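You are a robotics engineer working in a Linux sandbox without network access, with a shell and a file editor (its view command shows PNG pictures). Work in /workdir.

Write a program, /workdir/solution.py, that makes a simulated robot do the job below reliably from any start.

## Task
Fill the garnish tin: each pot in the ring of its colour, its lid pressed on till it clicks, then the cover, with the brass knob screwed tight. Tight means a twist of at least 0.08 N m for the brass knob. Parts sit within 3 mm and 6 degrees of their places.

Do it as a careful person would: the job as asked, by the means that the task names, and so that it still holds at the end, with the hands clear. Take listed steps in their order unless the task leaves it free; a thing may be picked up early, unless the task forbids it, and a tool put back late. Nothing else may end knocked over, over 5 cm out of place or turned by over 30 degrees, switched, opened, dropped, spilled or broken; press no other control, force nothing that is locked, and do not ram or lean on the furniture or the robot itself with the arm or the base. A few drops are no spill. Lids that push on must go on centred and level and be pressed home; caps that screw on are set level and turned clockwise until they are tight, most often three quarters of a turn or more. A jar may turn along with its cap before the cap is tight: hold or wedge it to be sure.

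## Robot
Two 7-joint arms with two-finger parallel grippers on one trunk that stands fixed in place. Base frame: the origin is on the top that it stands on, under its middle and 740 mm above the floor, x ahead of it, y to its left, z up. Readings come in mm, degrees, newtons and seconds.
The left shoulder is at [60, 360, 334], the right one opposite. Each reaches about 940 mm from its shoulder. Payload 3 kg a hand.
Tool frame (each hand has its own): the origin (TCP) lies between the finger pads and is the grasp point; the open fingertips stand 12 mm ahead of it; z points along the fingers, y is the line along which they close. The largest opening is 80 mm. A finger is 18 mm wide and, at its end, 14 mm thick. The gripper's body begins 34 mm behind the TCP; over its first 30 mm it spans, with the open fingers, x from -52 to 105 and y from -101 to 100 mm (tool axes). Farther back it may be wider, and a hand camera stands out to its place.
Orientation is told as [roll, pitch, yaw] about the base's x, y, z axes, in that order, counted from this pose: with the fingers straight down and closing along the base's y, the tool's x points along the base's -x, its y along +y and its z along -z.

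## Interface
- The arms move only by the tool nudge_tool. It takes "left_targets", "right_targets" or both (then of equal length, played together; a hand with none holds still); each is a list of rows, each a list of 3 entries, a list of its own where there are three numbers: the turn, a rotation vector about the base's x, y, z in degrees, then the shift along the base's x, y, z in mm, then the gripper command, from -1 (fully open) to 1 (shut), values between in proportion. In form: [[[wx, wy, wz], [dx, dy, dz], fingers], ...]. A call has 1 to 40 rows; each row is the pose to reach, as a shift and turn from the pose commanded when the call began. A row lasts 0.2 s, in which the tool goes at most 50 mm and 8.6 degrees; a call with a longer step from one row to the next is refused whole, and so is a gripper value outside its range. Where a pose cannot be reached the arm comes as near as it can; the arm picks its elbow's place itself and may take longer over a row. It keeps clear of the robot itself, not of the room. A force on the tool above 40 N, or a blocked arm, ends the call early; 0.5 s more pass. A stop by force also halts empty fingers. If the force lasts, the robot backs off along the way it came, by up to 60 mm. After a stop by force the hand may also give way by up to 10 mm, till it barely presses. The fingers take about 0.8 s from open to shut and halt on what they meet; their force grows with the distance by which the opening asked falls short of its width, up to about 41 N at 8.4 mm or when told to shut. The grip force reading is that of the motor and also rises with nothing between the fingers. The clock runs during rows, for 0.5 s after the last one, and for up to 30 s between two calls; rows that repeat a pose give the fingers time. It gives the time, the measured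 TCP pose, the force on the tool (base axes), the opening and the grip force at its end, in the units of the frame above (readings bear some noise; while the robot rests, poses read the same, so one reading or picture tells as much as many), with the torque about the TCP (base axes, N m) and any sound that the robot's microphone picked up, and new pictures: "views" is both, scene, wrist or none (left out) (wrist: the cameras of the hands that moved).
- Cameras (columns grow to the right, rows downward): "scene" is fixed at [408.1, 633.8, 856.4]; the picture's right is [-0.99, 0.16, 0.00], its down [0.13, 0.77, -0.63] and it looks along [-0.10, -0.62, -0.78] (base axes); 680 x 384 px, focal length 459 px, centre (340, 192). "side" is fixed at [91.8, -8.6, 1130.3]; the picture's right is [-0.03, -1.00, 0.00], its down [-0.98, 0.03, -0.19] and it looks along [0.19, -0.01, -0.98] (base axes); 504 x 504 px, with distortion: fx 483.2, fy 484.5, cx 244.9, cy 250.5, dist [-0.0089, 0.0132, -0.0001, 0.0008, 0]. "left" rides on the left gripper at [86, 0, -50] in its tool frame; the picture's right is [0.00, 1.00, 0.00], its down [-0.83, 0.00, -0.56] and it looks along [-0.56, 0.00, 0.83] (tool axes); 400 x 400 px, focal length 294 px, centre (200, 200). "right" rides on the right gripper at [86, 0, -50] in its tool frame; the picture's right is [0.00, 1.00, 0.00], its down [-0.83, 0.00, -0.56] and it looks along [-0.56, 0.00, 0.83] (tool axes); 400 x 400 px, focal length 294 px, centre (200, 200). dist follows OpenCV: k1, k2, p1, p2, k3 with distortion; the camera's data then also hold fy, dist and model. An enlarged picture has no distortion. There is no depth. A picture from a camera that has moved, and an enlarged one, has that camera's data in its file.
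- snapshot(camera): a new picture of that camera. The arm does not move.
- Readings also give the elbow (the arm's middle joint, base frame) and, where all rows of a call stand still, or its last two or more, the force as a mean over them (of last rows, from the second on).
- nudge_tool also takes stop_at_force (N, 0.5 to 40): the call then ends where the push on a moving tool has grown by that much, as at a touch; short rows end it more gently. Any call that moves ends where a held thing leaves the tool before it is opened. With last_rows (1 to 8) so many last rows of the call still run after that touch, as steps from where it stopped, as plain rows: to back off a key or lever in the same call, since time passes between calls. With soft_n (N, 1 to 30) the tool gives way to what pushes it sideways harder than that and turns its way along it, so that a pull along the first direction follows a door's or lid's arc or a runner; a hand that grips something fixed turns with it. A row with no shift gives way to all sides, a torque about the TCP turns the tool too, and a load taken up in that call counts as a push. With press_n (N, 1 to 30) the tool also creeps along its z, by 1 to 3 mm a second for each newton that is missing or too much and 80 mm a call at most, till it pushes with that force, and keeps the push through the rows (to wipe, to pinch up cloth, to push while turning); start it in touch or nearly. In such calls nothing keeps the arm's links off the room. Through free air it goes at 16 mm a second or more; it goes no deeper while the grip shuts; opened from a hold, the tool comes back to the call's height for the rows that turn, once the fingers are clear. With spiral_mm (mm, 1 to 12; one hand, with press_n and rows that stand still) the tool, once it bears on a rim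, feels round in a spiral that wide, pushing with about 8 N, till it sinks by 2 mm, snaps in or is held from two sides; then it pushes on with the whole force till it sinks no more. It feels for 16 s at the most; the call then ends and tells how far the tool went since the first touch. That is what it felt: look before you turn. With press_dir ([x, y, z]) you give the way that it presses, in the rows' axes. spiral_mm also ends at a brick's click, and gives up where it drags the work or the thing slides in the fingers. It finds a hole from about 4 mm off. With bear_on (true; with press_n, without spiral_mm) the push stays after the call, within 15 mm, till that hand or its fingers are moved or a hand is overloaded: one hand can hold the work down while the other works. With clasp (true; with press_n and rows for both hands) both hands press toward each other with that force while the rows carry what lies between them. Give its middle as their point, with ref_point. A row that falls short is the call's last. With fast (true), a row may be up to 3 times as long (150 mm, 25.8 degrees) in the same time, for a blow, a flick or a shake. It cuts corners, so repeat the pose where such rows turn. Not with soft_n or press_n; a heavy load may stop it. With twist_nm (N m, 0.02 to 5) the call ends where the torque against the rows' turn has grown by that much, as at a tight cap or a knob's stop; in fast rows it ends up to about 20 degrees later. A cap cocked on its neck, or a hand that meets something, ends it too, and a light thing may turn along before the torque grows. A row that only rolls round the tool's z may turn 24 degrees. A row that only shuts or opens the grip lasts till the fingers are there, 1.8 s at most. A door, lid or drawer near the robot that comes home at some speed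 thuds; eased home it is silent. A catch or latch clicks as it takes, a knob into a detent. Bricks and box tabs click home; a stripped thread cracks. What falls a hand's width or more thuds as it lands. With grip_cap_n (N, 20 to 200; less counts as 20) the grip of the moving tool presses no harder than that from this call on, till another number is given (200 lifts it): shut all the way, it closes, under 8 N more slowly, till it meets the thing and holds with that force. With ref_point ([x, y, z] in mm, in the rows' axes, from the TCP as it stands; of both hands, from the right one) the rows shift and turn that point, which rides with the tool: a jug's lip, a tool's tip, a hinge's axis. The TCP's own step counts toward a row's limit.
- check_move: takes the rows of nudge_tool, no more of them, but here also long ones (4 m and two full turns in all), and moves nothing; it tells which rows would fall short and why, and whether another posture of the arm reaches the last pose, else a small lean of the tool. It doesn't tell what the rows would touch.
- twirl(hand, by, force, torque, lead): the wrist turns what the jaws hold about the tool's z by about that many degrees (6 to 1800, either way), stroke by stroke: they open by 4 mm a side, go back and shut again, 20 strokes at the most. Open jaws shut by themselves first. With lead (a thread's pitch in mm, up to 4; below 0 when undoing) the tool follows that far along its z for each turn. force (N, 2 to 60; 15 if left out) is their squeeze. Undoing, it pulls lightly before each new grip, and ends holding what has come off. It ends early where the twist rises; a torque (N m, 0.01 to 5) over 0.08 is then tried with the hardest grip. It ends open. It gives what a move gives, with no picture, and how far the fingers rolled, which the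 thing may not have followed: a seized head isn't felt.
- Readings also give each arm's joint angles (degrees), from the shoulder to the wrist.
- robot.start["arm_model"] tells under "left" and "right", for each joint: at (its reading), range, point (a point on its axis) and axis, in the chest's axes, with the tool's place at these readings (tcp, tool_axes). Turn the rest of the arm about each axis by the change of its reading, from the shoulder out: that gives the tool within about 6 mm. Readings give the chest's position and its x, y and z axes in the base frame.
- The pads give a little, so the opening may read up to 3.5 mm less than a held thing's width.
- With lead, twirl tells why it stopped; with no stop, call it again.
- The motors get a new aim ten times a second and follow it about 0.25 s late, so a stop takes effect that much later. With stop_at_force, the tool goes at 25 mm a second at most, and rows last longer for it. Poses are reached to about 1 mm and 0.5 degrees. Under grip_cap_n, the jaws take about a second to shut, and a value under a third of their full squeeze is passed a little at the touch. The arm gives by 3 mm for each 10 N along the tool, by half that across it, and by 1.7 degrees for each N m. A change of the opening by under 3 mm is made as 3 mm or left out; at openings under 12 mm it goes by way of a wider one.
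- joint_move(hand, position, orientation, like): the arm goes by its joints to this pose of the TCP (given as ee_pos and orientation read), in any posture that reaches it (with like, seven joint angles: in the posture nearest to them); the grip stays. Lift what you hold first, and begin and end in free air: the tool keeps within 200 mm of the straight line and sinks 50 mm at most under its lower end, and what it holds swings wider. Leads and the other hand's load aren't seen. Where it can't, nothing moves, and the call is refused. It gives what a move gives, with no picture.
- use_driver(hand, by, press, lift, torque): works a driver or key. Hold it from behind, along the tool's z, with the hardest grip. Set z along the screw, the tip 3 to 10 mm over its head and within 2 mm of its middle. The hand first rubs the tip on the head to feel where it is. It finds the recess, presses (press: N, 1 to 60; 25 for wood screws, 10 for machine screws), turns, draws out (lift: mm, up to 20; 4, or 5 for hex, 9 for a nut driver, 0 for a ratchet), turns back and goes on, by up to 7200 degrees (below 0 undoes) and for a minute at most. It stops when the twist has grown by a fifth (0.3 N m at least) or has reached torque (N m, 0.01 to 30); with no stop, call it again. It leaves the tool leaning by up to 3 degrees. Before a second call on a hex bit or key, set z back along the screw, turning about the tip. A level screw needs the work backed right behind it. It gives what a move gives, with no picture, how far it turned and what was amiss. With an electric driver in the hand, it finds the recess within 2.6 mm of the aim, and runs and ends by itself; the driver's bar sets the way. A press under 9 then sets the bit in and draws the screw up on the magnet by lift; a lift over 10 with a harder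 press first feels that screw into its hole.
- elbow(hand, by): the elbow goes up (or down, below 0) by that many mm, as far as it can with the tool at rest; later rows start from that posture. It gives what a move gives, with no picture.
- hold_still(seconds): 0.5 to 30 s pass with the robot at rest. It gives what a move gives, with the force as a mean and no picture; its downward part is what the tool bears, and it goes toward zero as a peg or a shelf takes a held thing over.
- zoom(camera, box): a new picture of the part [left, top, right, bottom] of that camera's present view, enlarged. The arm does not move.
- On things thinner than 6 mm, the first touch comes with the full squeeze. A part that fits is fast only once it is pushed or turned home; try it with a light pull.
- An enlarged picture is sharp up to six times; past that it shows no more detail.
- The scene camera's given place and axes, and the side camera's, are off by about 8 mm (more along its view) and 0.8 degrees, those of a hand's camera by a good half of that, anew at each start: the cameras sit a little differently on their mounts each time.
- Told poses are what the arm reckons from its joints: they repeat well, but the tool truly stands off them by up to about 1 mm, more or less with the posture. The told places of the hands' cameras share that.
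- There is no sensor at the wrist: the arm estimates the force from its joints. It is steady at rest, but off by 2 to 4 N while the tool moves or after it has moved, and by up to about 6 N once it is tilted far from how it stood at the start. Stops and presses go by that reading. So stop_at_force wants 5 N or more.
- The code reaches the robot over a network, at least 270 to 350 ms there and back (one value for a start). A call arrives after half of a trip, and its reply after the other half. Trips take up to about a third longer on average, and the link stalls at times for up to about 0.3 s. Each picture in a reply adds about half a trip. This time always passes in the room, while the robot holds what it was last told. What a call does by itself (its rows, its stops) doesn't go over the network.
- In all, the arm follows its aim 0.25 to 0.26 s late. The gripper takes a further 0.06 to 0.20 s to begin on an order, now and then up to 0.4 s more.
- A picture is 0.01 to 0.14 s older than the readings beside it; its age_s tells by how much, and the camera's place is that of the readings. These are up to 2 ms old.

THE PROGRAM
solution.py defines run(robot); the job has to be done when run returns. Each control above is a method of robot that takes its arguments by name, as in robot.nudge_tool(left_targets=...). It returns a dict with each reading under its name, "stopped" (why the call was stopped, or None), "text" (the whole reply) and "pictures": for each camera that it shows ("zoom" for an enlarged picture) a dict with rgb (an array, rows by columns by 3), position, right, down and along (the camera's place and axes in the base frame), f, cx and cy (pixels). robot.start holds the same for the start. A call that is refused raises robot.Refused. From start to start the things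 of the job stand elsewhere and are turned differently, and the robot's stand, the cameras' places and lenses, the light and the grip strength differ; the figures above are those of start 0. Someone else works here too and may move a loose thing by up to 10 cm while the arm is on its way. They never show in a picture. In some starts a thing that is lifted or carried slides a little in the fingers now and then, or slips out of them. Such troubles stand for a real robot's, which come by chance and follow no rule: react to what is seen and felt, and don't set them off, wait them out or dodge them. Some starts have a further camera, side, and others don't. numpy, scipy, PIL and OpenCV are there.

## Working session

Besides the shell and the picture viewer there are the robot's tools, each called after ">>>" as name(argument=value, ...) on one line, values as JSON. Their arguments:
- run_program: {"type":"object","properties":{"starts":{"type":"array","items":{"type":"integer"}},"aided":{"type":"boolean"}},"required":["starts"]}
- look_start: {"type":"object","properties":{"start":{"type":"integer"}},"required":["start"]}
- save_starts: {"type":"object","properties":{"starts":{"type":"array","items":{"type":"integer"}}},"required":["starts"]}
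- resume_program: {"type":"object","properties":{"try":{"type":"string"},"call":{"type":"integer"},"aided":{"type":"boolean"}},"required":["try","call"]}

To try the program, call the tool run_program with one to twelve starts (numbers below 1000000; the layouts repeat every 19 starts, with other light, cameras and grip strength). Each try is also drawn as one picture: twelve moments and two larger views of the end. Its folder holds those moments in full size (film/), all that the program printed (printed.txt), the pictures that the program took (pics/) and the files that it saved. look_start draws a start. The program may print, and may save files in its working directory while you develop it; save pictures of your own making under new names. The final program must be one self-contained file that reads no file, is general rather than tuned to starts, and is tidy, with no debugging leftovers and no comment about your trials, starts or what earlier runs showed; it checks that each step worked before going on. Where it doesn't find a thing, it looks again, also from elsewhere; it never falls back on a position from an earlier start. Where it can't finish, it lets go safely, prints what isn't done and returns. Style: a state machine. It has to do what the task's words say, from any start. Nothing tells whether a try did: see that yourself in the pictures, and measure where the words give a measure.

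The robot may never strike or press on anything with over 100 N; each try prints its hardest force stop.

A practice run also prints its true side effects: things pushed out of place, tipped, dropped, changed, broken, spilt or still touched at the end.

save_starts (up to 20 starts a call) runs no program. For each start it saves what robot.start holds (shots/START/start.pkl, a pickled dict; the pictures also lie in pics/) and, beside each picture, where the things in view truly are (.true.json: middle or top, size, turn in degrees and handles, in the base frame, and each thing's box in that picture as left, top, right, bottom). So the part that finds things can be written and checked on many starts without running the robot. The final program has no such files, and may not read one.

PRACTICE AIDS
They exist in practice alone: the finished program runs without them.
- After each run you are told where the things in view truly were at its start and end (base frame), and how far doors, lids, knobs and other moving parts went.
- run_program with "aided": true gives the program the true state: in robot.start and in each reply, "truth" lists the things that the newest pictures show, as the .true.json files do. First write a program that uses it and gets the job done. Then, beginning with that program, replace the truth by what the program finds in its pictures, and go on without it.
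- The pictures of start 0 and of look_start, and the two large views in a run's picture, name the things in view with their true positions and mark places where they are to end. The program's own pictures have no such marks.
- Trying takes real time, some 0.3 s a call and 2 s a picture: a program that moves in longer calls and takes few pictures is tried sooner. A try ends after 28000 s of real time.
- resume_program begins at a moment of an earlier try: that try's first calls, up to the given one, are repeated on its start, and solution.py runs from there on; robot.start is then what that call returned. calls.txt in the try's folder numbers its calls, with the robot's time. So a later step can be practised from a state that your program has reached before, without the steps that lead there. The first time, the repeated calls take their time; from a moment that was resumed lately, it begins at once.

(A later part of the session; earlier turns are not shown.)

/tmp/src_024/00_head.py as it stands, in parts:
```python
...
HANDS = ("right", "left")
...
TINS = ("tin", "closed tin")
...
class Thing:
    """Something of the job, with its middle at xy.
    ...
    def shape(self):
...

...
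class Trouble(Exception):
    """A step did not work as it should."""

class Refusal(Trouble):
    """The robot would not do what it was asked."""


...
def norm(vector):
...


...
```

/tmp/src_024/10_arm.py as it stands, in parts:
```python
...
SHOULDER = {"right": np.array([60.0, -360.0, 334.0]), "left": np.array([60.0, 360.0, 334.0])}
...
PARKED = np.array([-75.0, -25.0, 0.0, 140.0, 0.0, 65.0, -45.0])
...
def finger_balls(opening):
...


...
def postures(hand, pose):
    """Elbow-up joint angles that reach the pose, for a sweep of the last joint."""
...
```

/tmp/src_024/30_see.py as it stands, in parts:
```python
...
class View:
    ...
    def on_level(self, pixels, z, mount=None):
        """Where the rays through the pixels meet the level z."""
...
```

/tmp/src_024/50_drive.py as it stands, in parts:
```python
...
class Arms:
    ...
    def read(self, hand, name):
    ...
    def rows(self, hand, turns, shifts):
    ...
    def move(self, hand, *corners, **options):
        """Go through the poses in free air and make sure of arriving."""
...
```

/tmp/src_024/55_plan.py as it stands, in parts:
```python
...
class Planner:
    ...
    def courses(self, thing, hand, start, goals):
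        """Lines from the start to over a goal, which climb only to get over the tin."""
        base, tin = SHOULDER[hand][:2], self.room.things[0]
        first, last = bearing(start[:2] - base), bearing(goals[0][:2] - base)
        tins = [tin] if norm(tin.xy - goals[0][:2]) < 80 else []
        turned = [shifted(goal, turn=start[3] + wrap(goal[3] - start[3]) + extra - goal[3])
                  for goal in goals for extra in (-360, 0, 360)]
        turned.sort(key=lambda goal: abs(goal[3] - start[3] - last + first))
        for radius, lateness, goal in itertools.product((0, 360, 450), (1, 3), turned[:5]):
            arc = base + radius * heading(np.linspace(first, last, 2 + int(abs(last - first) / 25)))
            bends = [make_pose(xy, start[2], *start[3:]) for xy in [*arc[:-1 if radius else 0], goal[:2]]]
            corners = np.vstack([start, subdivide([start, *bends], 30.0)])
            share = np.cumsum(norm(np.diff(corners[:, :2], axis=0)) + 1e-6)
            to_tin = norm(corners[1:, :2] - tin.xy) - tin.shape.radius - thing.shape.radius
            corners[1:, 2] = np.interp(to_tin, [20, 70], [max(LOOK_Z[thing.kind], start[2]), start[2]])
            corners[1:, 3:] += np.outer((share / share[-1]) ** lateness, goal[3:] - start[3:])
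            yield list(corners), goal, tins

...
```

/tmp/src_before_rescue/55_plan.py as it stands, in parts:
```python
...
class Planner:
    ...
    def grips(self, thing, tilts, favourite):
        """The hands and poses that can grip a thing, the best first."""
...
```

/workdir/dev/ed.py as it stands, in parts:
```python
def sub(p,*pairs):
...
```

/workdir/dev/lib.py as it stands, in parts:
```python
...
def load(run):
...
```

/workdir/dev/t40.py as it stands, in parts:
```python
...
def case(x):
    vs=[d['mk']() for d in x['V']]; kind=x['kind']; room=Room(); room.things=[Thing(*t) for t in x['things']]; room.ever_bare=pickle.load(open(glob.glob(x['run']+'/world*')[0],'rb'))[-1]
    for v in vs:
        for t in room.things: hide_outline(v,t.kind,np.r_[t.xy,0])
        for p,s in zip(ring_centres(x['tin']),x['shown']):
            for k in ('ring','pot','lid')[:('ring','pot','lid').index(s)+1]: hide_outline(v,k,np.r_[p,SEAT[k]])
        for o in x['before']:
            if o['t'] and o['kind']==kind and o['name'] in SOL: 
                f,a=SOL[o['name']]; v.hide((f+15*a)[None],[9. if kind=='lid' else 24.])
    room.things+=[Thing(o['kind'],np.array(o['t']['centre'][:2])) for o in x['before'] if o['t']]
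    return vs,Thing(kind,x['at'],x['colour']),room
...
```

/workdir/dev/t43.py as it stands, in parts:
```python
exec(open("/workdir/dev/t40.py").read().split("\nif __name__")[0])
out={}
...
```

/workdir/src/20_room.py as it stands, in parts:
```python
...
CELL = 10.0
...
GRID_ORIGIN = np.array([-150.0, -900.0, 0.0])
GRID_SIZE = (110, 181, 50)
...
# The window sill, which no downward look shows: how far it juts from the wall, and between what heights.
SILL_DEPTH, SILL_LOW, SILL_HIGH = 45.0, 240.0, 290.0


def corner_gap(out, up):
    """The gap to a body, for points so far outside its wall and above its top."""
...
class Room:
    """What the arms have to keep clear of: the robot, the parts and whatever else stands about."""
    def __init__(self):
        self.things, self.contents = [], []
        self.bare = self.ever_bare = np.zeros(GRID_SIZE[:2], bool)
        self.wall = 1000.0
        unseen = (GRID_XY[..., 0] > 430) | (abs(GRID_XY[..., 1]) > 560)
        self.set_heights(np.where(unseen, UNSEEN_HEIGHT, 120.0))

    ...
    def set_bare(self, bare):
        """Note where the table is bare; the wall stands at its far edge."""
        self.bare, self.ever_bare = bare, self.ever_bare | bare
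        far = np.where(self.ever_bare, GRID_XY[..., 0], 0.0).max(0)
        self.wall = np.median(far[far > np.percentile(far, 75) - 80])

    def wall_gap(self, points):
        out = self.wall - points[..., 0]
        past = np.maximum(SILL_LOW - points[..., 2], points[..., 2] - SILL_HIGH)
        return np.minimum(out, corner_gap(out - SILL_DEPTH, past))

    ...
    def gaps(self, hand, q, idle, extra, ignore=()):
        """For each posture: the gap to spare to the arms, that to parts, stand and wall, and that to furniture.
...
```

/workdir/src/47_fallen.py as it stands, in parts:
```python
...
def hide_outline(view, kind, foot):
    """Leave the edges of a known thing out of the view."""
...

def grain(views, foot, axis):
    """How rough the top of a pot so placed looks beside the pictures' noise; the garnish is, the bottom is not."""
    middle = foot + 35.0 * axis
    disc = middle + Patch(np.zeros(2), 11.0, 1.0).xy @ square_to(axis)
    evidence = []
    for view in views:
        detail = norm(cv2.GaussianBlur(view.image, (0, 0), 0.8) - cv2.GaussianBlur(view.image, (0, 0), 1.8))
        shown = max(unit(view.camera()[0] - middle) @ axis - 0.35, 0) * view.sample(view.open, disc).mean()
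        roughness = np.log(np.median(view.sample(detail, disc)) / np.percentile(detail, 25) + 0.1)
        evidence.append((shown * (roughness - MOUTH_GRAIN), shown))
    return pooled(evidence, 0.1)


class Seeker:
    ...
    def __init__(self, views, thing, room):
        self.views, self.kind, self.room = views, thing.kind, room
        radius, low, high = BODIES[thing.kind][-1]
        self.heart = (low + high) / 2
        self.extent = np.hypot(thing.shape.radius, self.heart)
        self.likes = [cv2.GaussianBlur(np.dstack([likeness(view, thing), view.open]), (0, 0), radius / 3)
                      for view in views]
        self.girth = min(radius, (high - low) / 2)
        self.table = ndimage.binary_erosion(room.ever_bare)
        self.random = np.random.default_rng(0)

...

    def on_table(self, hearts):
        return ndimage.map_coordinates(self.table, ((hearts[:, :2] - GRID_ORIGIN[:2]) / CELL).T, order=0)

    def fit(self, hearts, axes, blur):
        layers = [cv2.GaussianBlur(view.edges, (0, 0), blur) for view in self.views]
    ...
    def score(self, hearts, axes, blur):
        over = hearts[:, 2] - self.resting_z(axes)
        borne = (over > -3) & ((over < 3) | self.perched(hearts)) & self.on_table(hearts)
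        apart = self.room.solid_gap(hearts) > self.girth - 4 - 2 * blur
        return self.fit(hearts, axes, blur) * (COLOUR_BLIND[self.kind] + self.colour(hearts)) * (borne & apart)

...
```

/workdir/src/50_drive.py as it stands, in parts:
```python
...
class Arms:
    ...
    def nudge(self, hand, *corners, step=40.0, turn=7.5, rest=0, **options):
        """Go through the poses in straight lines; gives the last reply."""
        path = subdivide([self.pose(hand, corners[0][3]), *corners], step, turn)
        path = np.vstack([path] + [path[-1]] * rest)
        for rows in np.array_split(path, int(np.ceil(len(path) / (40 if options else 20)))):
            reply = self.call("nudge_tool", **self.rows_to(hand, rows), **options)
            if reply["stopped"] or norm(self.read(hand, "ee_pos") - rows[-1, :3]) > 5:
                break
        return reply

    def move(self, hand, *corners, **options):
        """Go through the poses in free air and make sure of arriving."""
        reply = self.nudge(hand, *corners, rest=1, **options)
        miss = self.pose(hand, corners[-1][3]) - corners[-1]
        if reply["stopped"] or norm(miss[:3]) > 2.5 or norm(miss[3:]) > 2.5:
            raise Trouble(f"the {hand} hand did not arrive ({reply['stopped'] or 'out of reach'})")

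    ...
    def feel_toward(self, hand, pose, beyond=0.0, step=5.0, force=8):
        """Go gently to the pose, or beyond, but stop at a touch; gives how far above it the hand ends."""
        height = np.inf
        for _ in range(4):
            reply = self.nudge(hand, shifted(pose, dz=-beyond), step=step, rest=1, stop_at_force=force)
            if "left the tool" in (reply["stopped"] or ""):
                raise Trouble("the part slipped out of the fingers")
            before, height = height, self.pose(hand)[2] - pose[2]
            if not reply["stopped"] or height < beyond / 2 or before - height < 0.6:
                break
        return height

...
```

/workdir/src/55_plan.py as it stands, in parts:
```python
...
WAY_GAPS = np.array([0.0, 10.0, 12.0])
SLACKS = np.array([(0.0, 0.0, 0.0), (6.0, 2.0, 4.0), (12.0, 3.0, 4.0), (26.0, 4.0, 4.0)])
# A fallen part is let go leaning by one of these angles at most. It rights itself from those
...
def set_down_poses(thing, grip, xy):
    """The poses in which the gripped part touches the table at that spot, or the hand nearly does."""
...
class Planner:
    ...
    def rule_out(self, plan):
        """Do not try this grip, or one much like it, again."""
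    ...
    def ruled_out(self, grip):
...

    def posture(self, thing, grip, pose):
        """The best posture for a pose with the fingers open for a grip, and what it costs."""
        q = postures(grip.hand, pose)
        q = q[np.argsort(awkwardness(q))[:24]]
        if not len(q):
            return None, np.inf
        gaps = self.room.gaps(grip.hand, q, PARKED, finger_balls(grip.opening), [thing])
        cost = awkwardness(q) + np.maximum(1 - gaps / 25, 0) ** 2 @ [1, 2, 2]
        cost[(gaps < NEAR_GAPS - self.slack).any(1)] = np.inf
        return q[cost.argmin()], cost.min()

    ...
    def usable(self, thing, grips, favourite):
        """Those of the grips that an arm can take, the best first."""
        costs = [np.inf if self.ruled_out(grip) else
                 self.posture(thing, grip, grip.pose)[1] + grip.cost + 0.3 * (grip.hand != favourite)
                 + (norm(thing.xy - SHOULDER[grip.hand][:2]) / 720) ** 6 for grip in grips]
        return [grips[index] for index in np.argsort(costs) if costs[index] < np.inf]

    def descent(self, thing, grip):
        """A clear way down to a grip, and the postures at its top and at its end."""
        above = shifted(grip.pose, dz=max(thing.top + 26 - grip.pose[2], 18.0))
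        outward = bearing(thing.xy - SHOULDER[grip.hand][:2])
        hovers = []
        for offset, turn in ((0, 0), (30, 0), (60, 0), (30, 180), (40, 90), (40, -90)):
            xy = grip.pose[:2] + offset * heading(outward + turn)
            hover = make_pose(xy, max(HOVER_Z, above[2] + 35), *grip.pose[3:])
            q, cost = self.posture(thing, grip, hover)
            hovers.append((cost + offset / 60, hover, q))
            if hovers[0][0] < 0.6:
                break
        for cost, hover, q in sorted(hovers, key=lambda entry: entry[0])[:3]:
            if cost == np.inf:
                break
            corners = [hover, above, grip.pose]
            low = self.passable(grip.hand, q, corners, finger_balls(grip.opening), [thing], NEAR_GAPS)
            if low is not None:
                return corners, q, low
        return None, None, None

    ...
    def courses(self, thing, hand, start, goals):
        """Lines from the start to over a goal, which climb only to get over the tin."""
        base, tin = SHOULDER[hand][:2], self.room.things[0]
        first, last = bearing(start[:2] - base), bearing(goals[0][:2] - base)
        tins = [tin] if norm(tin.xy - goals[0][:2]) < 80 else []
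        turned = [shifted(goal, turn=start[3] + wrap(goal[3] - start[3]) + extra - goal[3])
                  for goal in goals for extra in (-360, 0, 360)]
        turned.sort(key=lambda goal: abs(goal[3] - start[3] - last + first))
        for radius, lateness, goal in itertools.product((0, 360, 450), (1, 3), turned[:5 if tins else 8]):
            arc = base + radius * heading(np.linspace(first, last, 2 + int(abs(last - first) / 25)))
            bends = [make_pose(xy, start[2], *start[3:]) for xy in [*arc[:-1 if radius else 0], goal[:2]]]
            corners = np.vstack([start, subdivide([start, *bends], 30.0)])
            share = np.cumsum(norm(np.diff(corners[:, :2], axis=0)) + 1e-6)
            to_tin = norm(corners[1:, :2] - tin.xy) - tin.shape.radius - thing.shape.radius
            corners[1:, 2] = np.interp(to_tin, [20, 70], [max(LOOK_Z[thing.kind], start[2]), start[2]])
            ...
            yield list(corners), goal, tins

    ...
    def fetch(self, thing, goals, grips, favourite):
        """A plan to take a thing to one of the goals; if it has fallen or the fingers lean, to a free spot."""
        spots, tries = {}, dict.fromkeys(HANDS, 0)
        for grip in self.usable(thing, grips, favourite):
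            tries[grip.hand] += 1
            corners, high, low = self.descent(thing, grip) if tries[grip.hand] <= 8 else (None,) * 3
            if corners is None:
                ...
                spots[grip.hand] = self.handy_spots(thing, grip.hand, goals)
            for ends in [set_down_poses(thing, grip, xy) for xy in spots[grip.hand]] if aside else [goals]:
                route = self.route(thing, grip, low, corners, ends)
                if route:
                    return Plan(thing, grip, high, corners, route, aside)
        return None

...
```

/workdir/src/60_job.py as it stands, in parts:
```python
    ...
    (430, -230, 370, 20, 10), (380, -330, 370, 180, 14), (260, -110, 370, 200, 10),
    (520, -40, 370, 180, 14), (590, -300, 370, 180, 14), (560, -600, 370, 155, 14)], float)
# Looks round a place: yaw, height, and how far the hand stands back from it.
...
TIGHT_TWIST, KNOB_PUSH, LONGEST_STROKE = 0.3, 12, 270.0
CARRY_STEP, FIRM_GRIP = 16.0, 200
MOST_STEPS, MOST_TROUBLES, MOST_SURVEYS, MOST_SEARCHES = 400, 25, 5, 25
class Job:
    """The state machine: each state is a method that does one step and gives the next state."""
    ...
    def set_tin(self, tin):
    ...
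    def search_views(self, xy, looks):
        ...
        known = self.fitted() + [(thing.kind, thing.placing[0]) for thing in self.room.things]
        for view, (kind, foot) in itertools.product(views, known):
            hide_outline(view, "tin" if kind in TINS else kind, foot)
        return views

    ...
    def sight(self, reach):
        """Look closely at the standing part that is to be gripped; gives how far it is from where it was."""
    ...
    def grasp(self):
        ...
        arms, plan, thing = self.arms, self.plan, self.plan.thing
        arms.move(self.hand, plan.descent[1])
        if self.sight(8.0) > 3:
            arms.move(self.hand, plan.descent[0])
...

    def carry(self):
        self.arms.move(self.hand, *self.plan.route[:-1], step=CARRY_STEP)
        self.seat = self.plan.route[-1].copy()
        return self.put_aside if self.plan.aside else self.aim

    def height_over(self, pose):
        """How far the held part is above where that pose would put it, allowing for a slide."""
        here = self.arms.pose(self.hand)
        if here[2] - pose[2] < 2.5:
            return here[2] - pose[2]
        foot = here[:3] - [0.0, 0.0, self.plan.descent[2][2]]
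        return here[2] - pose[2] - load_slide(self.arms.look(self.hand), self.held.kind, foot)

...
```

View /workdir/view/a.png

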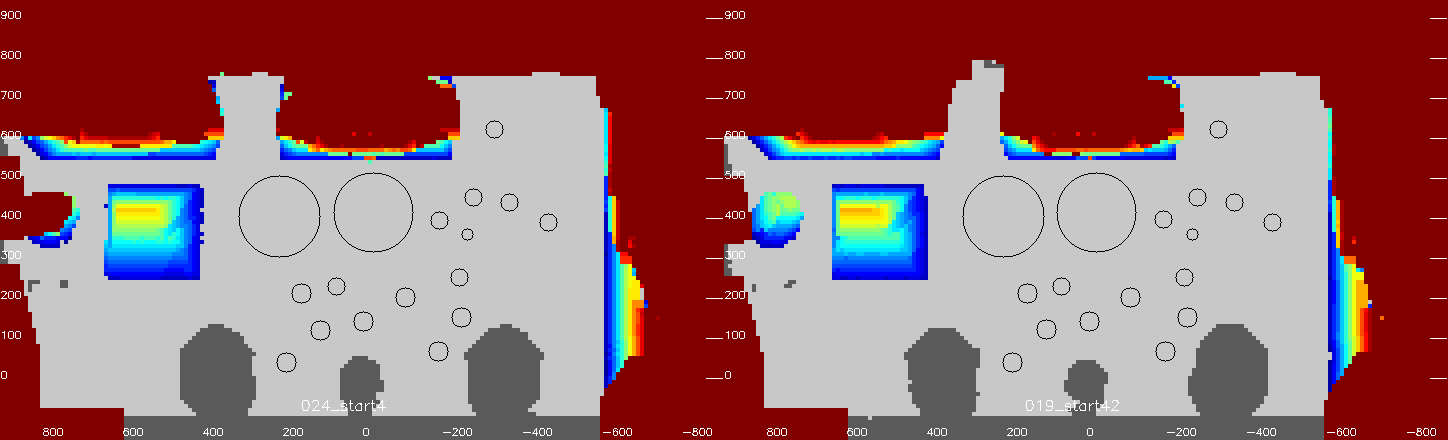

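```bash
cd /workdir; export OMP_NUM_THREADS=1; python3 - <<'E'
exec(open('dev/ed.py').read())
sub('55_plan.py',
("SLACKS = np.array([(0.0, 0.0, 0.0), (6.0, 2.0, 4.0), (12.0, 3.0, 4.0), (26.0, 4.0, 4.0)])","SLACKS = np.array([(0.0, 0.0, 0.0), (6.0, 2.0, 6.0), (12.0, 3.0, 12.0), (26.0, 4.0, 18.0)])"),
('''    def posture(self, thing, grip, pose):
        """The best posture for a pose with the fingers open for a grip, and what it costs."""
        q = postures(grip.hand, pose)
''','''    def posture(self, hand, pose, opening, ignore):
        """The best posture for a pose, and what it costs; the fingers may touch the things to ignore."""
        q = postures(hand, pose)
'''),
("        gaps = self.room.gaps(grip.hand, q, PARKED, finger_balls(grip.opening), [thing])\n","        gaps = self.room.gaps(hand, q, PARKED, finger_balls(opening), ignore)\n"),
('''        costs = [np.inf if self.ruled_out(grip) else
                 self.posture(thing, grip, grip.pose)[1] + grip.cost + 0.3 * (grip.hand != favourite)
                 + (norm(thing.xy - SHOULDER[grip.hand][:2]) / 720) ** 6 for grip in grips]
        return [grips[index] for index in np.argsort(costs) if costs[index] < np.inf]
''','''        grips = [grip for grip in grips if not self.ruled_out(grip)]
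        costs = [self.posture(grip.hand, grip.pose, grip.opening, [thing])[1] + grip.cost
                 + 0.3 * (grip.hand != favourite) + (norm(thing.xy - SHOULDER[grip.hand][:2]) / 720) ** 6
                 for grip in grips]
        return [grips[index] for index in np.argsort(costs) if costs[index] < np.inf]

    def attainable(self, thing, hand, goals):
        """Those of the goals at which the arm has room."""
        ignore = [thing, self.room.things[0]]
        return [goal for goal in goals if self.posture(hand, goal, thing.shape.release, ignore)[1] < np.inf]
'''),
("            q, cost = self.posture(thing, grip, hover)\n","            q, cost = self.posture(grip.hand, hover, grip.opening, [thing])\n"),
('''        spots, tries = {}, dict.fromkeys(HANDS, 0)
        for grip in self.usable(thing, grips, favourite):
''','''        spots, tries = {}, dict.fromkeys(HANDS, 0)
        seats = {hand: self.attainable(thing, hand, goals) for hand in HANDS}
        for grip in self.usable(thing, grips if any(seats.values()) else [], favourite):
'''),
('''            for ends in [set_down_poses(thing, grip, xy) for xy in spots[grip.hand]] if aside else [goals]:
                route = self.route(thing, grip, low, corners, ends)
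                if route:
''','''            choices = [seats[grip.hand]] if not aside else (
                self.attainable(thing, grip.hand, set_down_poses(thing, grip, xy)) for xy in spots[grip.hand])
            for ends in choices:
                route = ends and self.route(thing, grip, low, corners, ends)
                if route:
'''),
("(1, 3), turned[:5 if tins else 8]):","(1, 3), turned[:5]):"))
sub('60_job.py',("(520, -40, 370, 180, 14), (590, -300, 370, 180, 14)","(600, -70, 380, 180, 14), (600, -330, 380, 180, 14)"))
E
(timeout 575 python3 dev/t14.py 0 2 > /tmp/h0.txt 2>&1 &) ; timeout 400 python3 dev/t14.py 4 1 9 12 > /tmp/h1.txt 2>&1; sleep 3; cat /tmp/h0.txt /tmp/h1.txt | sed -E 's/ [rl][v^]*\b//g; s/ +/ /g'
```

```text
start0: [pot [ 201. -329.] t-24vv] NOWAY[ 292. -340.] [pot [ 292. -340.] t-12vv] [pot [ 69. -227.] t54*v] [lid [221. 328.] t-12] [lid [ 245. -424.] t-24vv] 80s
start1: [pot [ 192. -280.] t-12v] NOFOLLOW NOWAY[247. 328.] [lid [116. -46.] t-12v] [lid [155. 238.] t-12] [lid [247. 328.] t-12v] [lid [224. 452.] t34vv] 46s
start4: [pot [ 388. -466.] t-12v]* [lid [140. -5.] t-12] NOFOLLOW [lid [ 151. -250.] t-24v] 23s
start9: [pot [ 211. -335.] t-12vv]^ NOWAY[ 649. -274.] NOWAY[ 649. -274.] NOWAY[ 649. -274.] NOWAY[ 649. -274.] [pot [ 649. -274.] t-12*vv] 28s
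start12: [pot [ 269. -374.] t-12] [lid [236. 330.] t-12v] [lid [123. 1.] t-12] [lid [192. 248.] t-12] [lid [104. 218.] t-24^] [lid [193. 474.] t34^v] [cover [417. 373.] t12v] [knob [ 660. -140.] t-24v] 61s
```

```bash
cd /workdir; export OMP_NUM_THREADS=1; cat /tmp/h0.txt | tail -n +2 | sed -E 's/ [rl][v^]*\b//g; s/ +/ /g'; python3 - <<'E'
exec(open('dev/ed.py').read())
sub('20_room.py',("        self.wall = 1000.0\n","        self.wall = NEAREST_WALL\n"),
("SILL_DEPTH, SILL_LOW, SILL_HIGH = 45.0, 240.0, 290.0\n","SILL_DEPTH, SILL_LOW, SILL_HIGH = 45.0, 240.0, 290.0\n# Until the wall has been seen, it is taken to be this near.\nNEAREST_WALL = 770.0\n"),
("        self.bare = self.ever_bare = np.zeros(GRID_SIZE[:2], bool)\n","        self.bare = self.ever_bare = self.table = np.zeros(GRID_SIZE[:2], bool)\n"),
("        far = np.where(self.ever_bare","        self.table = ndimage.binary_erosion(ndimage.binary_closing(self.ever_bare, iterations=3))\n        far = np.where(self.ever_bare"),
("    def wall_gap(self, points):",'''    def on_table(self, xy):
        """Whether each place is on the part of the table that no furniture takes up."""
        return ndimage.map_coordinates(self.table, np.moveaxis((xy - GRID_ORIGIN[:2]) / CELL, -1, 0), order=0)

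    def wall_gap(self, points):'''))
sub('47_fallen.py',("        self.table = ndimage.binary_erosion(room.ever_bare)\n",""),
('''    def on_table(self, hearts):
        return ndimage.map_coordinates(self.table, ((hearts[:, :2] - GRID_ORIGIN[:2]) / CELL).T, order=0)

''',''),("& self.on_table(hearts)","& self.room.on_table(hearts[:, :2])"),
("def grain(views",'''def hide_furniture(view, room):
    """Leave out of the view all that does not lie against the table."""
    pixels = np.moveaxis(np.indices(view.open.shape)[::-1], 0, -1)
    view.open *= room.on_table(view.on_level(pixels, 0.0))


def grain(views'''))
sub('60_job.py',('''        for view, (kind, foot) in itertools.product(views, known):
            hide_outline(view, "tin" if kind in TINS else kind, foot)
''','''        for view in views:
            hide_furniture(view, self.room)
            for kind, foot in known:
                hide_outline(view, "tin" if kind in TINS else kind, foot)
'''),
('''    def carry(self):
        self.arms.move(self.hand, *self.plan.route[:-1], step=CARRY_STEP)
        self.seat = self.plan.route[-1].copy()
        return self.put_aside if self.plan.aside else self.aim
''','''    def carry(self):
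        """Take the part along its route; a route that proves blocked is not taken again."""
        plan = self.plan
        try:
            self.arms.move(self.hand, *plan.route[:-1], step=CAREFUL_STEP)
        except Blocked:
            self.planner.rule_out(plan)
            self.planner.bad_spots.append(plan.route[-1][:2])
            raise
        self.seat = plan.route[-1].copy()
        return self.put_aside if plan.aside else self.aim
'''),
("        arms.move(self.hand, plan.descent[1])\n        if self.sight(8.0)","        arms.move(self.hand, plan.descent[1], step=CAREFUL_STEP)\n        if self.sight(8.0)"),
("CARRY_STEP, FIRM_GRIP","CAREFUL_STEP, FIRM_GRIP"),("step=CARRY_STEP)","step=CAREFUL_STEP)"))
sub('00_head.py',('class Refusal(Trouble):','''class Blocked(Trouble):
    """A hand did not get where it was sent."""


class Refusal(Trouble):'''))
sub('50_drive.py',('''            if reply["stopped"] or norm(self.read(hand, "ee_pos") - rows[-1, :3]) > 5:
''','''            if "left the tool" in (reply["stopped"] or ""):
                raise Trouble("the part slipped out of the fingers")
            if reply["stopped"] or norm(self.read(hand, "ee_pos") - rows[-1, :3]) > 5:
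'''),('''            if "left the tool" in (reply["stopped"] or ""):
                raise Trouble("the part slipped out of the fingers")
            before, height''','''            before, height'''),
('raise Trouble(f"the {hand} hand did not arrive','raise Blocked(f"the {hand} hand did not arrive'))
p='/workdir/dev/t40.py'; s=open(p).read()
s=s.replace("room=Room(); room.things=[Thing(*t) for t in x['things']]; room.ever_bare=pickle.load(open(glob.glob(x['run']+'/world*')[0],'rb'))[-1]\n    for v in vs:\n",
"J=Job(type('R',(),{'start':{}})); room=J.room; room.things=[Thing(*t) for t in x['things']]; room.set_bare(pickle.load(open(glob.glob(x['run']+'/world*')[0],'rb'))[-1]); J.shown=x['shown']; J.covered=x['covered']; J.set_tin(x['tin'])\n    for v in vs:\n        hide_furniture(v,room)\n")
s=s.replace("room.things+=[Thing(o['kind'],np.array(o['t']['centre'][:2])) for o in x['before'] if o['t']]","room.things+=[Thing(o['kind'],np.array(o['t']['centre'][:2])) for o in x['before'] if o['t'] and norm(o['t']['centre'][:2]-x['tin'][:2])>110]")
open(p,'w').write(s)
E
sed -i 's/CARRY_STEP/CAREFUL_STEP/' dev/x5.py; pkill -f t14.py
(OUT=b timeout 560 python3 dev/t40.py pot > /tmp/h0.txt 2>&1 &) ; timeout 560 python3 dev/t40.py lid,knob,cover > /tmp/h1.txt 2>&1; sleep 10; cat /tmp/h0.txt /tmp/h1.txt | cut -c1-125
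```

```text
1.0  blue   tin    s0.29 c0.23 | next 0.10 c0.24 | err 1.7 lean 89/90 6.2s [299. 120.  27.] [0.27 0.  ] 
1.1  purple tin    s0.29 c0.49 | next 0.25 c0.00 | err 1.5 lean 90/90 5.6s [410. 129.  28.] [0.28 0.  ] 
1.2  green  tin    s0.30 c0.28 | next 0.12 c0.53 | err 1.4 lean 88/90 5.6s [476. 129.  24.] [0.48 0.  ] 
1.3  pink   table  s0.41 c0.53 | next 0.20 c0.00 | err 2.0 lean 89/90 5.4s [ 367. -297.   25.] [0.04 0.  ] 
10.0 white  tin    s0.31 c0.73 | next 0.14 c0.65 | err 1.2 lean 90/90 5.4s [352. -67.  27.] [0.59 0.  ] 
10.1 purple tin    s0.28 c0.20 | next 0.10 c0.52 | err 1.5 lean 0/0 5.4s [401. -81.  27.] [1.19 0.  ] 
3.0  purple tin    s0.26 c0.60 | next 0.14 c0.54 | err -1.0 lean 171/? 5.9s [338.  87.  24.] [ 0.   -0.65] 
3.1  pink   tin    s0.31 c0.52 | next 0.12 c0.57 | err 1.3 lean 81/81 6.4s [312. 157.  31.] [0.24 0.  ] 
3.2  white  tin    s0.38 c0.68 | next 0.12 c0.69 | err 1.4 lean 1/0 6.5s [296.  40.  29.] [0.75 0.  ] 
3.3  green  table  s0.42 c0.57 | next 0.19 c0.00 | err 2.4 lean 179/180 6.5s [ 414. -205.   17.] [ 0.   -0.66] 
3.4  yellow table  s0.43 c0.34 | next 0.08 c0.27 | err 1.9 lean 89/90 6.3s [ 557. -353.   25.] [0.08 0.  ] 
3.5  blue   table  s0.37 c0.01 | next 0.15 c0.00 | err 2.7 lean 1/0 6.6s [ 601. -283.   15.] [0.89 0.  ] 
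4.0  pink   tin    s0.29 c0.57 | next 0.12 c0.60 | err 1.3 lean 1/0 6.5s [402. -40.  59.] [0.68 0.  ] 
4.1  blue   tin    s0.28 c0.00 | next 0.09 c0.60 | err 63.2 lean 4/0 6.8s [402. -40.  56.] [0.01 0.  ] BAD
4.2  purple tin    s0.28 c0.24 | next 0.25 c0.12 | err 1.0 lean 80/78 6.5s [347. -55.  30.] [0.85 0.  ] 
4.3  green  table  s0.40 c0.62 | next 0.14 c0.01 | err 2.2 lean 178/180 6.2s [ 308. -367.   17.] [ 0.   -0.56] 
4.4  white  table  s0.48 c0.73 | next 0.12 c0.38 | err 1.2 lean 0/0 6.1s [ 496. -277.   19.] [0.87 0.  ] 
8.0  blue   tin    s0.40 c0.27 | next 0.12 c0.57 | err 1.5 lean 179/180 6.1s [321.  83.  27.] [ 0.   -0.72] 
8.1  pink   tin    s0.35 c0.58 | next 0.37 c0.00 | err 1.9 lean 96/93 5.9s [334.  17.  34.] [ 0.   -0.22] 
8.2  white  tin    s0.24 c0.56 | next 0.11 c0.66 | err 1.7 lean 36/36 5.7s [317.  51.  60.] [0.54 0.  ] 
8.3  purple table  s0.44 c0.57 | next 0.22 c0.00 | err 2.0 lean 90/90 5.8s [ 609. -309.   24.] [0.36 0.  ] 
8.4  green  table  s0.36 c0.28 | next 0.21 c0.00 | err 1.2 lean 179/180 5.9s [ 407. -357.   18.] [ 0.   -0.85] 
bad 1
1.4         table  s0.31 c0.65 | next 0.15 c0.56 | err 1.1 lean 1/0 8.1s [116. 123.   9.] 
1.5         table  s0.21 c0.28 | next 0.13 c0.58 | err 1.2 lean 150/152 8.1s [ 173. -132.   12.] 
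1.6         table  s0.19 c0.00 | next 0.13 c0.01 | err -1.0 lean 66/? 7.6s [ 377. -282.   34.] 
10.2        table  s0.27 c0.18 | next 0.13 c0.58 | err 2.4 lean 177/180 7.9s [259. 185.  12.] 
10.3        table  s0.28 c0.39 | next 0.12 c0.45 | err 2.4 lean 42/47 5.0s [ 147. -209.   25.] 
10.4        table  s0.05 c0.03 | next 0.05 c0.02 | err -1.0 lean 128/? 7.9s [ 541. -368.   20.] 
3.6         table  s0.22 c0.22 | next 0.13 c0.34 | err 2.0 lean 176/180 8.7s [ 416. -317.   11.] 
3.7         table  s0.36 c0.60 | next 0.16 c0.46 | err 1.2 lean 16/15 9.5s [ 406. -194.   41.] 
3.8         table  s0.30 c0.47 | next 0.15 c0.37 | err -1.0 lean 174/? 9.0s [ 524. -336.   14.] 
4.5         table  s0.33 c0.35 | next 0.15 c0.50 | err 1.5 lean 2/0 8.9s [264. -93.   9.] 
4.6         table  s0.32 c0.46 | next 0.14 c0.44 | err 2.0 lean 1/0 8.5s [213. 152.   9.] 
4.7         table  s0.33 c0.57 | next 0.14 c0.02 | err -1.0 lean 178/? 8.9s [ 309. -187.   13.] 
5.0         tin    s0.19 c0.45 | next 0.11 c0.43 | err 1.3 lean 1/4 8.2s [ 370. -112.   51.] 
5.1         tin    s0.26 c0.41 | next 0.14 c0.55 | err 0.7 lean 2/0 7.3s [ 317. -119.   69.] 
5.2         tin    s0.22 c0.59 | next 0.17 c0.15 | err 0.9 lean 14/14 7.1s [ 460. -162.   46.] 
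5.3         tin    s0.21 c0.25 | next 0.14 c0.22 | err 1.9 lean 25/25 7.6s [ 378. -130.   58.] 
5.4         tin    s0.33 c0.69 | next 0.12 c0.18 | err 1.7 lean 21/20 11.3s [ 348. -241.   52.] 
5.5         tin    s0.10 c0.42 | next 0.17 c0.00 | err -1.0 lean 129/? 7.5s [403. -66.  31.] 
6.0         tin    s0.14 c0.57 | next 0.09 c0.62 | err 1.6 lean 19/16 8.1s [361.  50.  58.] 
6.1         tin    s0.23 c0.24 | next 0.11 c0.66 | err 1.2 lean 25/29 7.9s [319.  19.  60.] 
6.2         tin    s0.19 c0.37 | next 0.13 c0.69 | err 145.4 lean 123/79 7.3s [547.  72.  22.] BAD
6.3         tin    s0.15 c0.62 | next 0.14 c0.40 | err 0.8 lean 33/28 7.1s [367. 112.  51.] 
6.4         tin    s0.27 c0.58 | next 0.07 c0.48 | err 0.8 lean 9/8 11.2s [382.  -6.  72.] 
6.5         tin    s0.22 c0.57 | next 0.17 c0.00 | err -1.0 lean 161/? 7.7s [343. -57.  74.] 
8.5         table  s0.28 c0.65 | next 0.15 c0.34 | err 2.1 lean 1/0 5.4s [271. 293.   9.] 
8.6         table  s0.30 c0.29 | next 0.16 c0.58 | err 1.8 lean 178/180 8.7s [ 262. -111.   12.] 
8.7         table  s0.13 c0.46 | next 0.11 c0.29 | err -1.0 lean 60/? 8.1s [435.  57.  23.] 
9.0         tin    s0.20 c0.61 | next 0.13 c0.62 | err 1.7 lean 30/30 8.2s [388.  49.  54.] 
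9.1         tin    s0.15 c0.59 | next 0.12 c0.44 | err 8.3 lean 6/0 8.0s [366. -73.  42.] BAD
9.2         tin    s0.24 c0.04 | next 0.12 c0.55 | err 4.3 lean 167/180 7.9s [490. 116.  12.] BAD
9.3         tin    s0.15 c0.58 | next 0.11 c0.61 | err 1.2 lean 64/66 7.4s [407. -95.  34.] 
9.4         tin    s0.17 c0.64 | next 0.07 c0.50 | err 7.8 lean 10/6 11.0s [432. -46.  74.] BAD
9.5         tin    s0.15 c0.49 | next 0.15 c0.00 | err -1.0 lean 56/? 7.6s [482.  95.  17.] 
bad 4
```

```bash
cd /workdir; ls -la src dev runs | head -150; wc -l src/*.py
```

```text
dev:
total 14728
drwxr-xr-x 3 agent agent    4096 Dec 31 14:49 .
drwxr-xr-x 9 agent agent    4096 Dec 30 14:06 ..
-rw-r--r-- 1 agent agent    2549 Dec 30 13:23 base.py
-rw-r--r-- 1 agent agent     911 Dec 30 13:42 body.py
-rwxr-xr-x 1 agent agent     248 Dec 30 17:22 build.sh
-rw-r--r-- 1 agent agent    4845 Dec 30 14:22 cal.pkl
-rw-r--r-- 1 agent agent    1361 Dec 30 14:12 collect1.py
-rw-r--r-- 1 agent agent    1998 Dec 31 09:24 drops.py
-rw-r--r-- 1 agent agent     256 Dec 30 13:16 e_left0.npy
-rw-r--r-- 1 agent agent     256 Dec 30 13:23 e_right0.npy
-rw-r--r-- 1 agent agent     331 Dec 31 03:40 ed.py
-rw-r--r-- 1 agent agent 7730328 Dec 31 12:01 fallen.pkl
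-rw-r--r-- 1 agent agent    1844 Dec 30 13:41 kin.py
-rw-r--r-- 1 agent agent    2416 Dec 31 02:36 lib.py
-rw-r--r-- 1 agent agent     817 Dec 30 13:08 mont.py
-rw-r--r-- 1 agent agent  232281 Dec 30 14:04 o5.pkl
drwxr-xr-x 2 agent agent    4096 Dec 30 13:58 old
-rwxr-xr-x 1 agent agent     248 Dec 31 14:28 s.sh
-rw-r--r-- 1 agent agent     639 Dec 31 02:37 slides.py
-rw-r--r-- 1 agent agent    2092 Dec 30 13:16 t1.py
-rw-r--r-- 1 agent agent     771 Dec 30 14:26 t10.py
-rw-r--r-- 1 agent agent     872 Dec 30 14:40 t11.py
-rw-r--r-- 1 agent agent     485 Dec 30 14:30 t12.py
-rw-r--r-- 1 agent agent     860 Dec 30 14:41 t13.py
-rw-r--r-- 1 agent agent    2628 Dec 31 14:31 t14.py
-rw-r--r-- 1 agent agent    1373 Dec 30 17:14 t15.py
-rw-r--r-- 1 agent agent     322 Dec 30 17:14 t16.py
-rw-r--r-- 1 agent agent    1941 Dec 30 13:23 t2.py
-rw-r--r-- 1 agent agent    1330 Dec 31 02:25 t20.py
-rw-r--r-- 1 agent agent     925 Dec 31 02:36 t21.py
-rw-r--r-- 1 agent agent    1274 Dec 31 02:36 t22.py
-rw-r--r-- 1 agent agent     337 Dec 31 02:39 t23.py
-rw-r--r-- 1 agent agent     932 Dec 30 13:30 t3.py
-rw-r--r-- 1 agent agent    1062 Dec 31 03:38 t30.py
-rw-r--r-- 1 agent agent     923 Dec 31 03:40 t31.py
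-rw-r--r-- 1 agent agent     225 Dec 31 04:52 t32.py
-rw-r--r-- 1 agent agent    1564 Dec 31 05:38 t33.py
-rw-r--r-- 1 agent agent    1010 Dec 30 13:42 t4.py
-rw-r--r-- 1 agent agent    3070 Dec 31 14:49 t40.py
-rw-r--r-- 1 agent agent    1094 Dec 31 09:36 t41.py
-rw-r--r-- 1 agent agent     725 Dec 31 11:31 t42.py
-rw-r--r-- 1 agent agent     662 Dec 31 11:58 t43.py
-rw-r--r-- 1 agent agent    1292 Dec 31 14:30 t44.py
-rw-r--r-- 1 agent agent    1072 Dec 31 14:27 t45.py
-rw-r--r-- 1 agent agent    2504 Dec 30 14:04 t5.py
-rw-r--r-- 1 agent agent    1601 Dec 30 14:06 t6.py
-rw-r--r-- 1 agent agent    1023 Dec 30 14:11 t7.py
-rw-r--r-- 1 agent agent     547 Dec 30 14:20 t8.py
-rw-r--r-- 1 agent agent    1273 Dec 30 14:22 t9.py
-rw-r--r-- 1 agent agent    4703 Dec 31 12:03 tail.py
-rw-r--r-- 1 agent agent     387 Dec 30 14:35 v1.py
-rw-r--r-- 1 agent agent     641 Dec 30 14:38 v2.py
-rw-r--r-- 1 agent agent    1284 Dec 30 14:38 v3.py
-rw-r--r-- 1 agent agent    2022 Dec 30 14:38 v4.py
-rw-r--r-- 1 agent agent     422 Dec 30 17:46 v5.py
-rw-r--r-- 1 agent agent     286 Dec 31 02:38 v6.py
-rw-r--r-- 1 agent agent     781 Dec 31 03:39 v7.py
-rw-r--r-- 1 agent agent     971 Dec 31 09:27 v8.py
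-rw-r--r-- 1 agent agent    1374 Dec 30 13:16 vis0.py
-rw-r--r-- 1 agent agent 3423862 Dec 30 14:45 worlds.pkl
-rw-r--r-- 1 agent agent 3427940 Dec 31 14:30 worlds2.pkl
-rw-r--r-- 1 agent agent    1044 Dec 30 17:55 x1.py
-rw-r--r-- 1 agent agent    2770 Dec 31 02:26 x2.py
-rw-r--r-- 1 agent agent    1135 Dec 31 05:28 x3.py
-rw-r--r-- 1 agent agent    3304 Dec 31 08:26 x4.py
-rw-r--r-- 1 agent agent    1119 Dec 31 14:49 x5.py

runs:
total 340
drwxr-xr-x 85 agent agent 4096 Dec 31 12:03 .
drwxr-xr-x  9 agent agent 4096 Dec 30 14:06 ..
drwxr-xr-x  4 agent agent 4096 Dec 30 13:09 002_start0
drwxr-xr-x  4 agent agent 4096 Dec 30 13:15 003_start0
drwxr-xr-x  4 agent agent 4096 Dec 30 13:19 004_start0
drwxr-xr-x  4 agent agent 4096 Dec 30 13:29 005_start0
drwxr-xr-x  3 agent agent 4096 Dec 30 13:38 006_start0
drwxr-xr-x  4 agent agent 4096 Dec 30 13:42 007_start0
drwxr-xr-x  4 agent agent 4096 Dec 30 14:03 008_start0
drwxr-xr-x  4 agent agent 4096 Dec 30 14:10 009_start0
drwxr-xr-x  4 agent agent 4096 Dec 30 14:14 010_start13
drwxr-xr-x  4 agent agent 4096 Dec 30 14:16 011_start19
drwxr-xr-x  4 agent agent 4096 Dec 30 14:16 011_start20
drwxr-xr-x  4 agent agent 4096 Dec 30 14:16 011_start21
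drwxr-xr-x  4 agent agent 4096 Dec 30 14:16 011_start22
drwxr-xr-x  4 agent agent 4096 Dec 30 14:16 011_start23
drwxr-xr-x  4 agent agent 4096 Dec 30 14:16 011_start24
drwxr-xr-x  4 agent agent 4096 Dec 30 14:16 011_start25
drwxr-xr-x  4 agent agent 4096 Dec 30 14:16 011_start26
drwxr-xr-x  4 agent agent 4096 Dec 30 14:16 011_start27
drwxr-xr-x  4 agent agent 4096 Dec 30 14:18 012_start28
drwxr-xr-x  4 agent agent 4096 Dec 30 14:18 012_start29
drwxr-xr-x  4 agent agent 4096 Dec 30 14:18 012_start30
drwxr-xr-x  4 agent agent 4096 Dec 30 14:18 012_start31
drwxr-xr-x  4 agent agent 4096 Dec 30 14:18 012_start33
drwxr-xr-x  4 agent agent 4096 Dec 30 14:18 012_start34
drwxr-xr-x  4 agent agent 4096 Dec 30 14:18 012_start35
drwxr-xr-x  4 agent agent 4096 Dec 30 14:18 012_start36
drwxr-xr-x  4 agent agent 4096 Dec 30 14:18 012_start37
drwxr-xr-x  4 agent agent 4096 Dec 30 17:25 013_start0
drwxr-xr-x  4 agent agent 4096 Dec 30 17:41 013_start4
drwxr-xr-x  3 agent agent 4096 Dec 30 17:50 014_start0
drwxr-xr-x  3 agent agent 4096 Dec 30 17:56 015_start0
drwxr-xr-x  4 agent agent 4096 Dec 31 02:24 016_start0
drwxr-xr-x  4 agent agent 4096 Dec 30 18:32 016_start1
drwxr-xr-x  4 agent agent 4096 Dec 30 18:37 016_start3
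drwxr-xr-x  4 agent agent 4096 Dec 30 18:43 016_start5
drwxr-xr-x  4 agent agent 4096 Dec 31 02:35 017_start0
drwxr-xr-x  4 agent agent 4096 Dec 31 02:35 017_start19
drwxr-xr-x  4 agent agent 4096 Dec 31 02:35 017_start38
drwxr-xr-x  4 agent agent 4096 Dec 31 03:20 018_start39
drwxr-xr-x  4 agent agent 4096 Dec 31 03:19 018_start41
drwxr-xr-x  4 agent agent 4096 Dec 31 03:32 018_start42
drwxr-xr-x  4 agent agent 4096 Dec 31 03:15 018_start43
drwxr-xr-x  4 agent agent 4096 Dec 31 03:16 018_start44
drwxr-xr-x  4 agent agent 4096 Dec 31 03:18 018_start46
drwxr-xr-x  4 agent agent 4096 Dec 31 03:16 018_start47
drwxr-xr-x  4 agent agent 4096 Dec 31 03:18 018_start48
drwxr-xr-x  4 agent agent 4096 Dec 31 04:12 019_start42
drwxr-xr-x  4 agent agent 4096 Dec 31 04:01 019_start46
drwxr-xr-x  4 agent agent 4096 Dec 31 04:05 019_start47
drwxr-xr-x  4 agent agent 4096 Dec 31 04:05 019_start48
drwxr-xr-x  4 agent agent 4096 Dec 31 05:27 020_start40
drwxr-xr-x  4 agent agent 4096 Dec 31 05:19 020_start49
drwxr-xr-x  4 agent agent 4096 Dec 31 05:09 020_start50
drwxr-xr-x  4 agent agent 4096 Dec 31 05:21 020_start51
drwxr-xr-x  4 agent agent 4096 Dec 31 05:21 020_start52
drwxr-xr-x  4 agent agent 4096 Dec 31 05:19 020_start53
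drwxr-xr-x  4 agent agent 4096 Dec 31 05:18 020_start54
drwxr-xr-x  4 agent agent 4096 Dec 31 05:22 020_start55
drwxr-xr-x  4 agent agent 4096 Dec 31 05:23 020_start56
drwxr-xr-x  4 agent agent 4096 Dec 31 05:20 020_start57
drwxr-xr-x  4 agent agent 4096 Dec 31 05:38 021_start57
drwxr-xr-x  4 agent agent 4096 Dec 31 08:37 022_start1
drwxr-xr-x  4 agent agent 4096 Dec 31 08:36 022_start10
drwxr-xr-x  4 agent agent 4096 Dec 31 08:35 022_start3
drwxr-xr-x  4 agent agent 4096 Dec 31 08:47 022_start4
drwxr-xr-x  4 agent agent 4096 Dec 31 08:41 022_start5
drwxr-xr-x  4 agent agent 4096 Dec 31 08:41 022_start6
drwxr-xr-x  4 agent agent 4096 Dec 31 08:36 022_start8
drwxr-xr-x  4 agent agent 4096 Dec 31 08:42 022_start9
drwxr-xr-x  4 agent agent 4096 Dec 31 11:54 023_start58
drwxr-xr-x  4 agent agent 4096 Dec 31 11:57 023_start59
drwxr-xr-x  4 agent agent 4096 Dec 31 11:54 023_start60
drwxr-xr-x  4 agent agent 4096 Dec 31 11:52 023_start76
drwxr-xr-x  4 agent agent 4096 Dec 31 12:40 024_start10
drwxr-xr-x  4 agent agent 4096 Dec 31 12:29 024_start11
drwxr-xr-x  4 agent agent 4096 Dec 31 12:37 024_start12
drwxr-xr-x  4 agent agent 4096 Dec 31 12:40 024_start3
  169 src/00_head.py
  132 src/10_arm.py
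  103 src/20_room.py
  157 src/30_see.py
   95 src/35_tin.py
  105 src/40_find.py
   77 src/45_close.py
  153 src/47_fallen.py
  197 src/50_drive.py
  293 src/55_plan.py
  562 src/60_job.py
 2043 total
```

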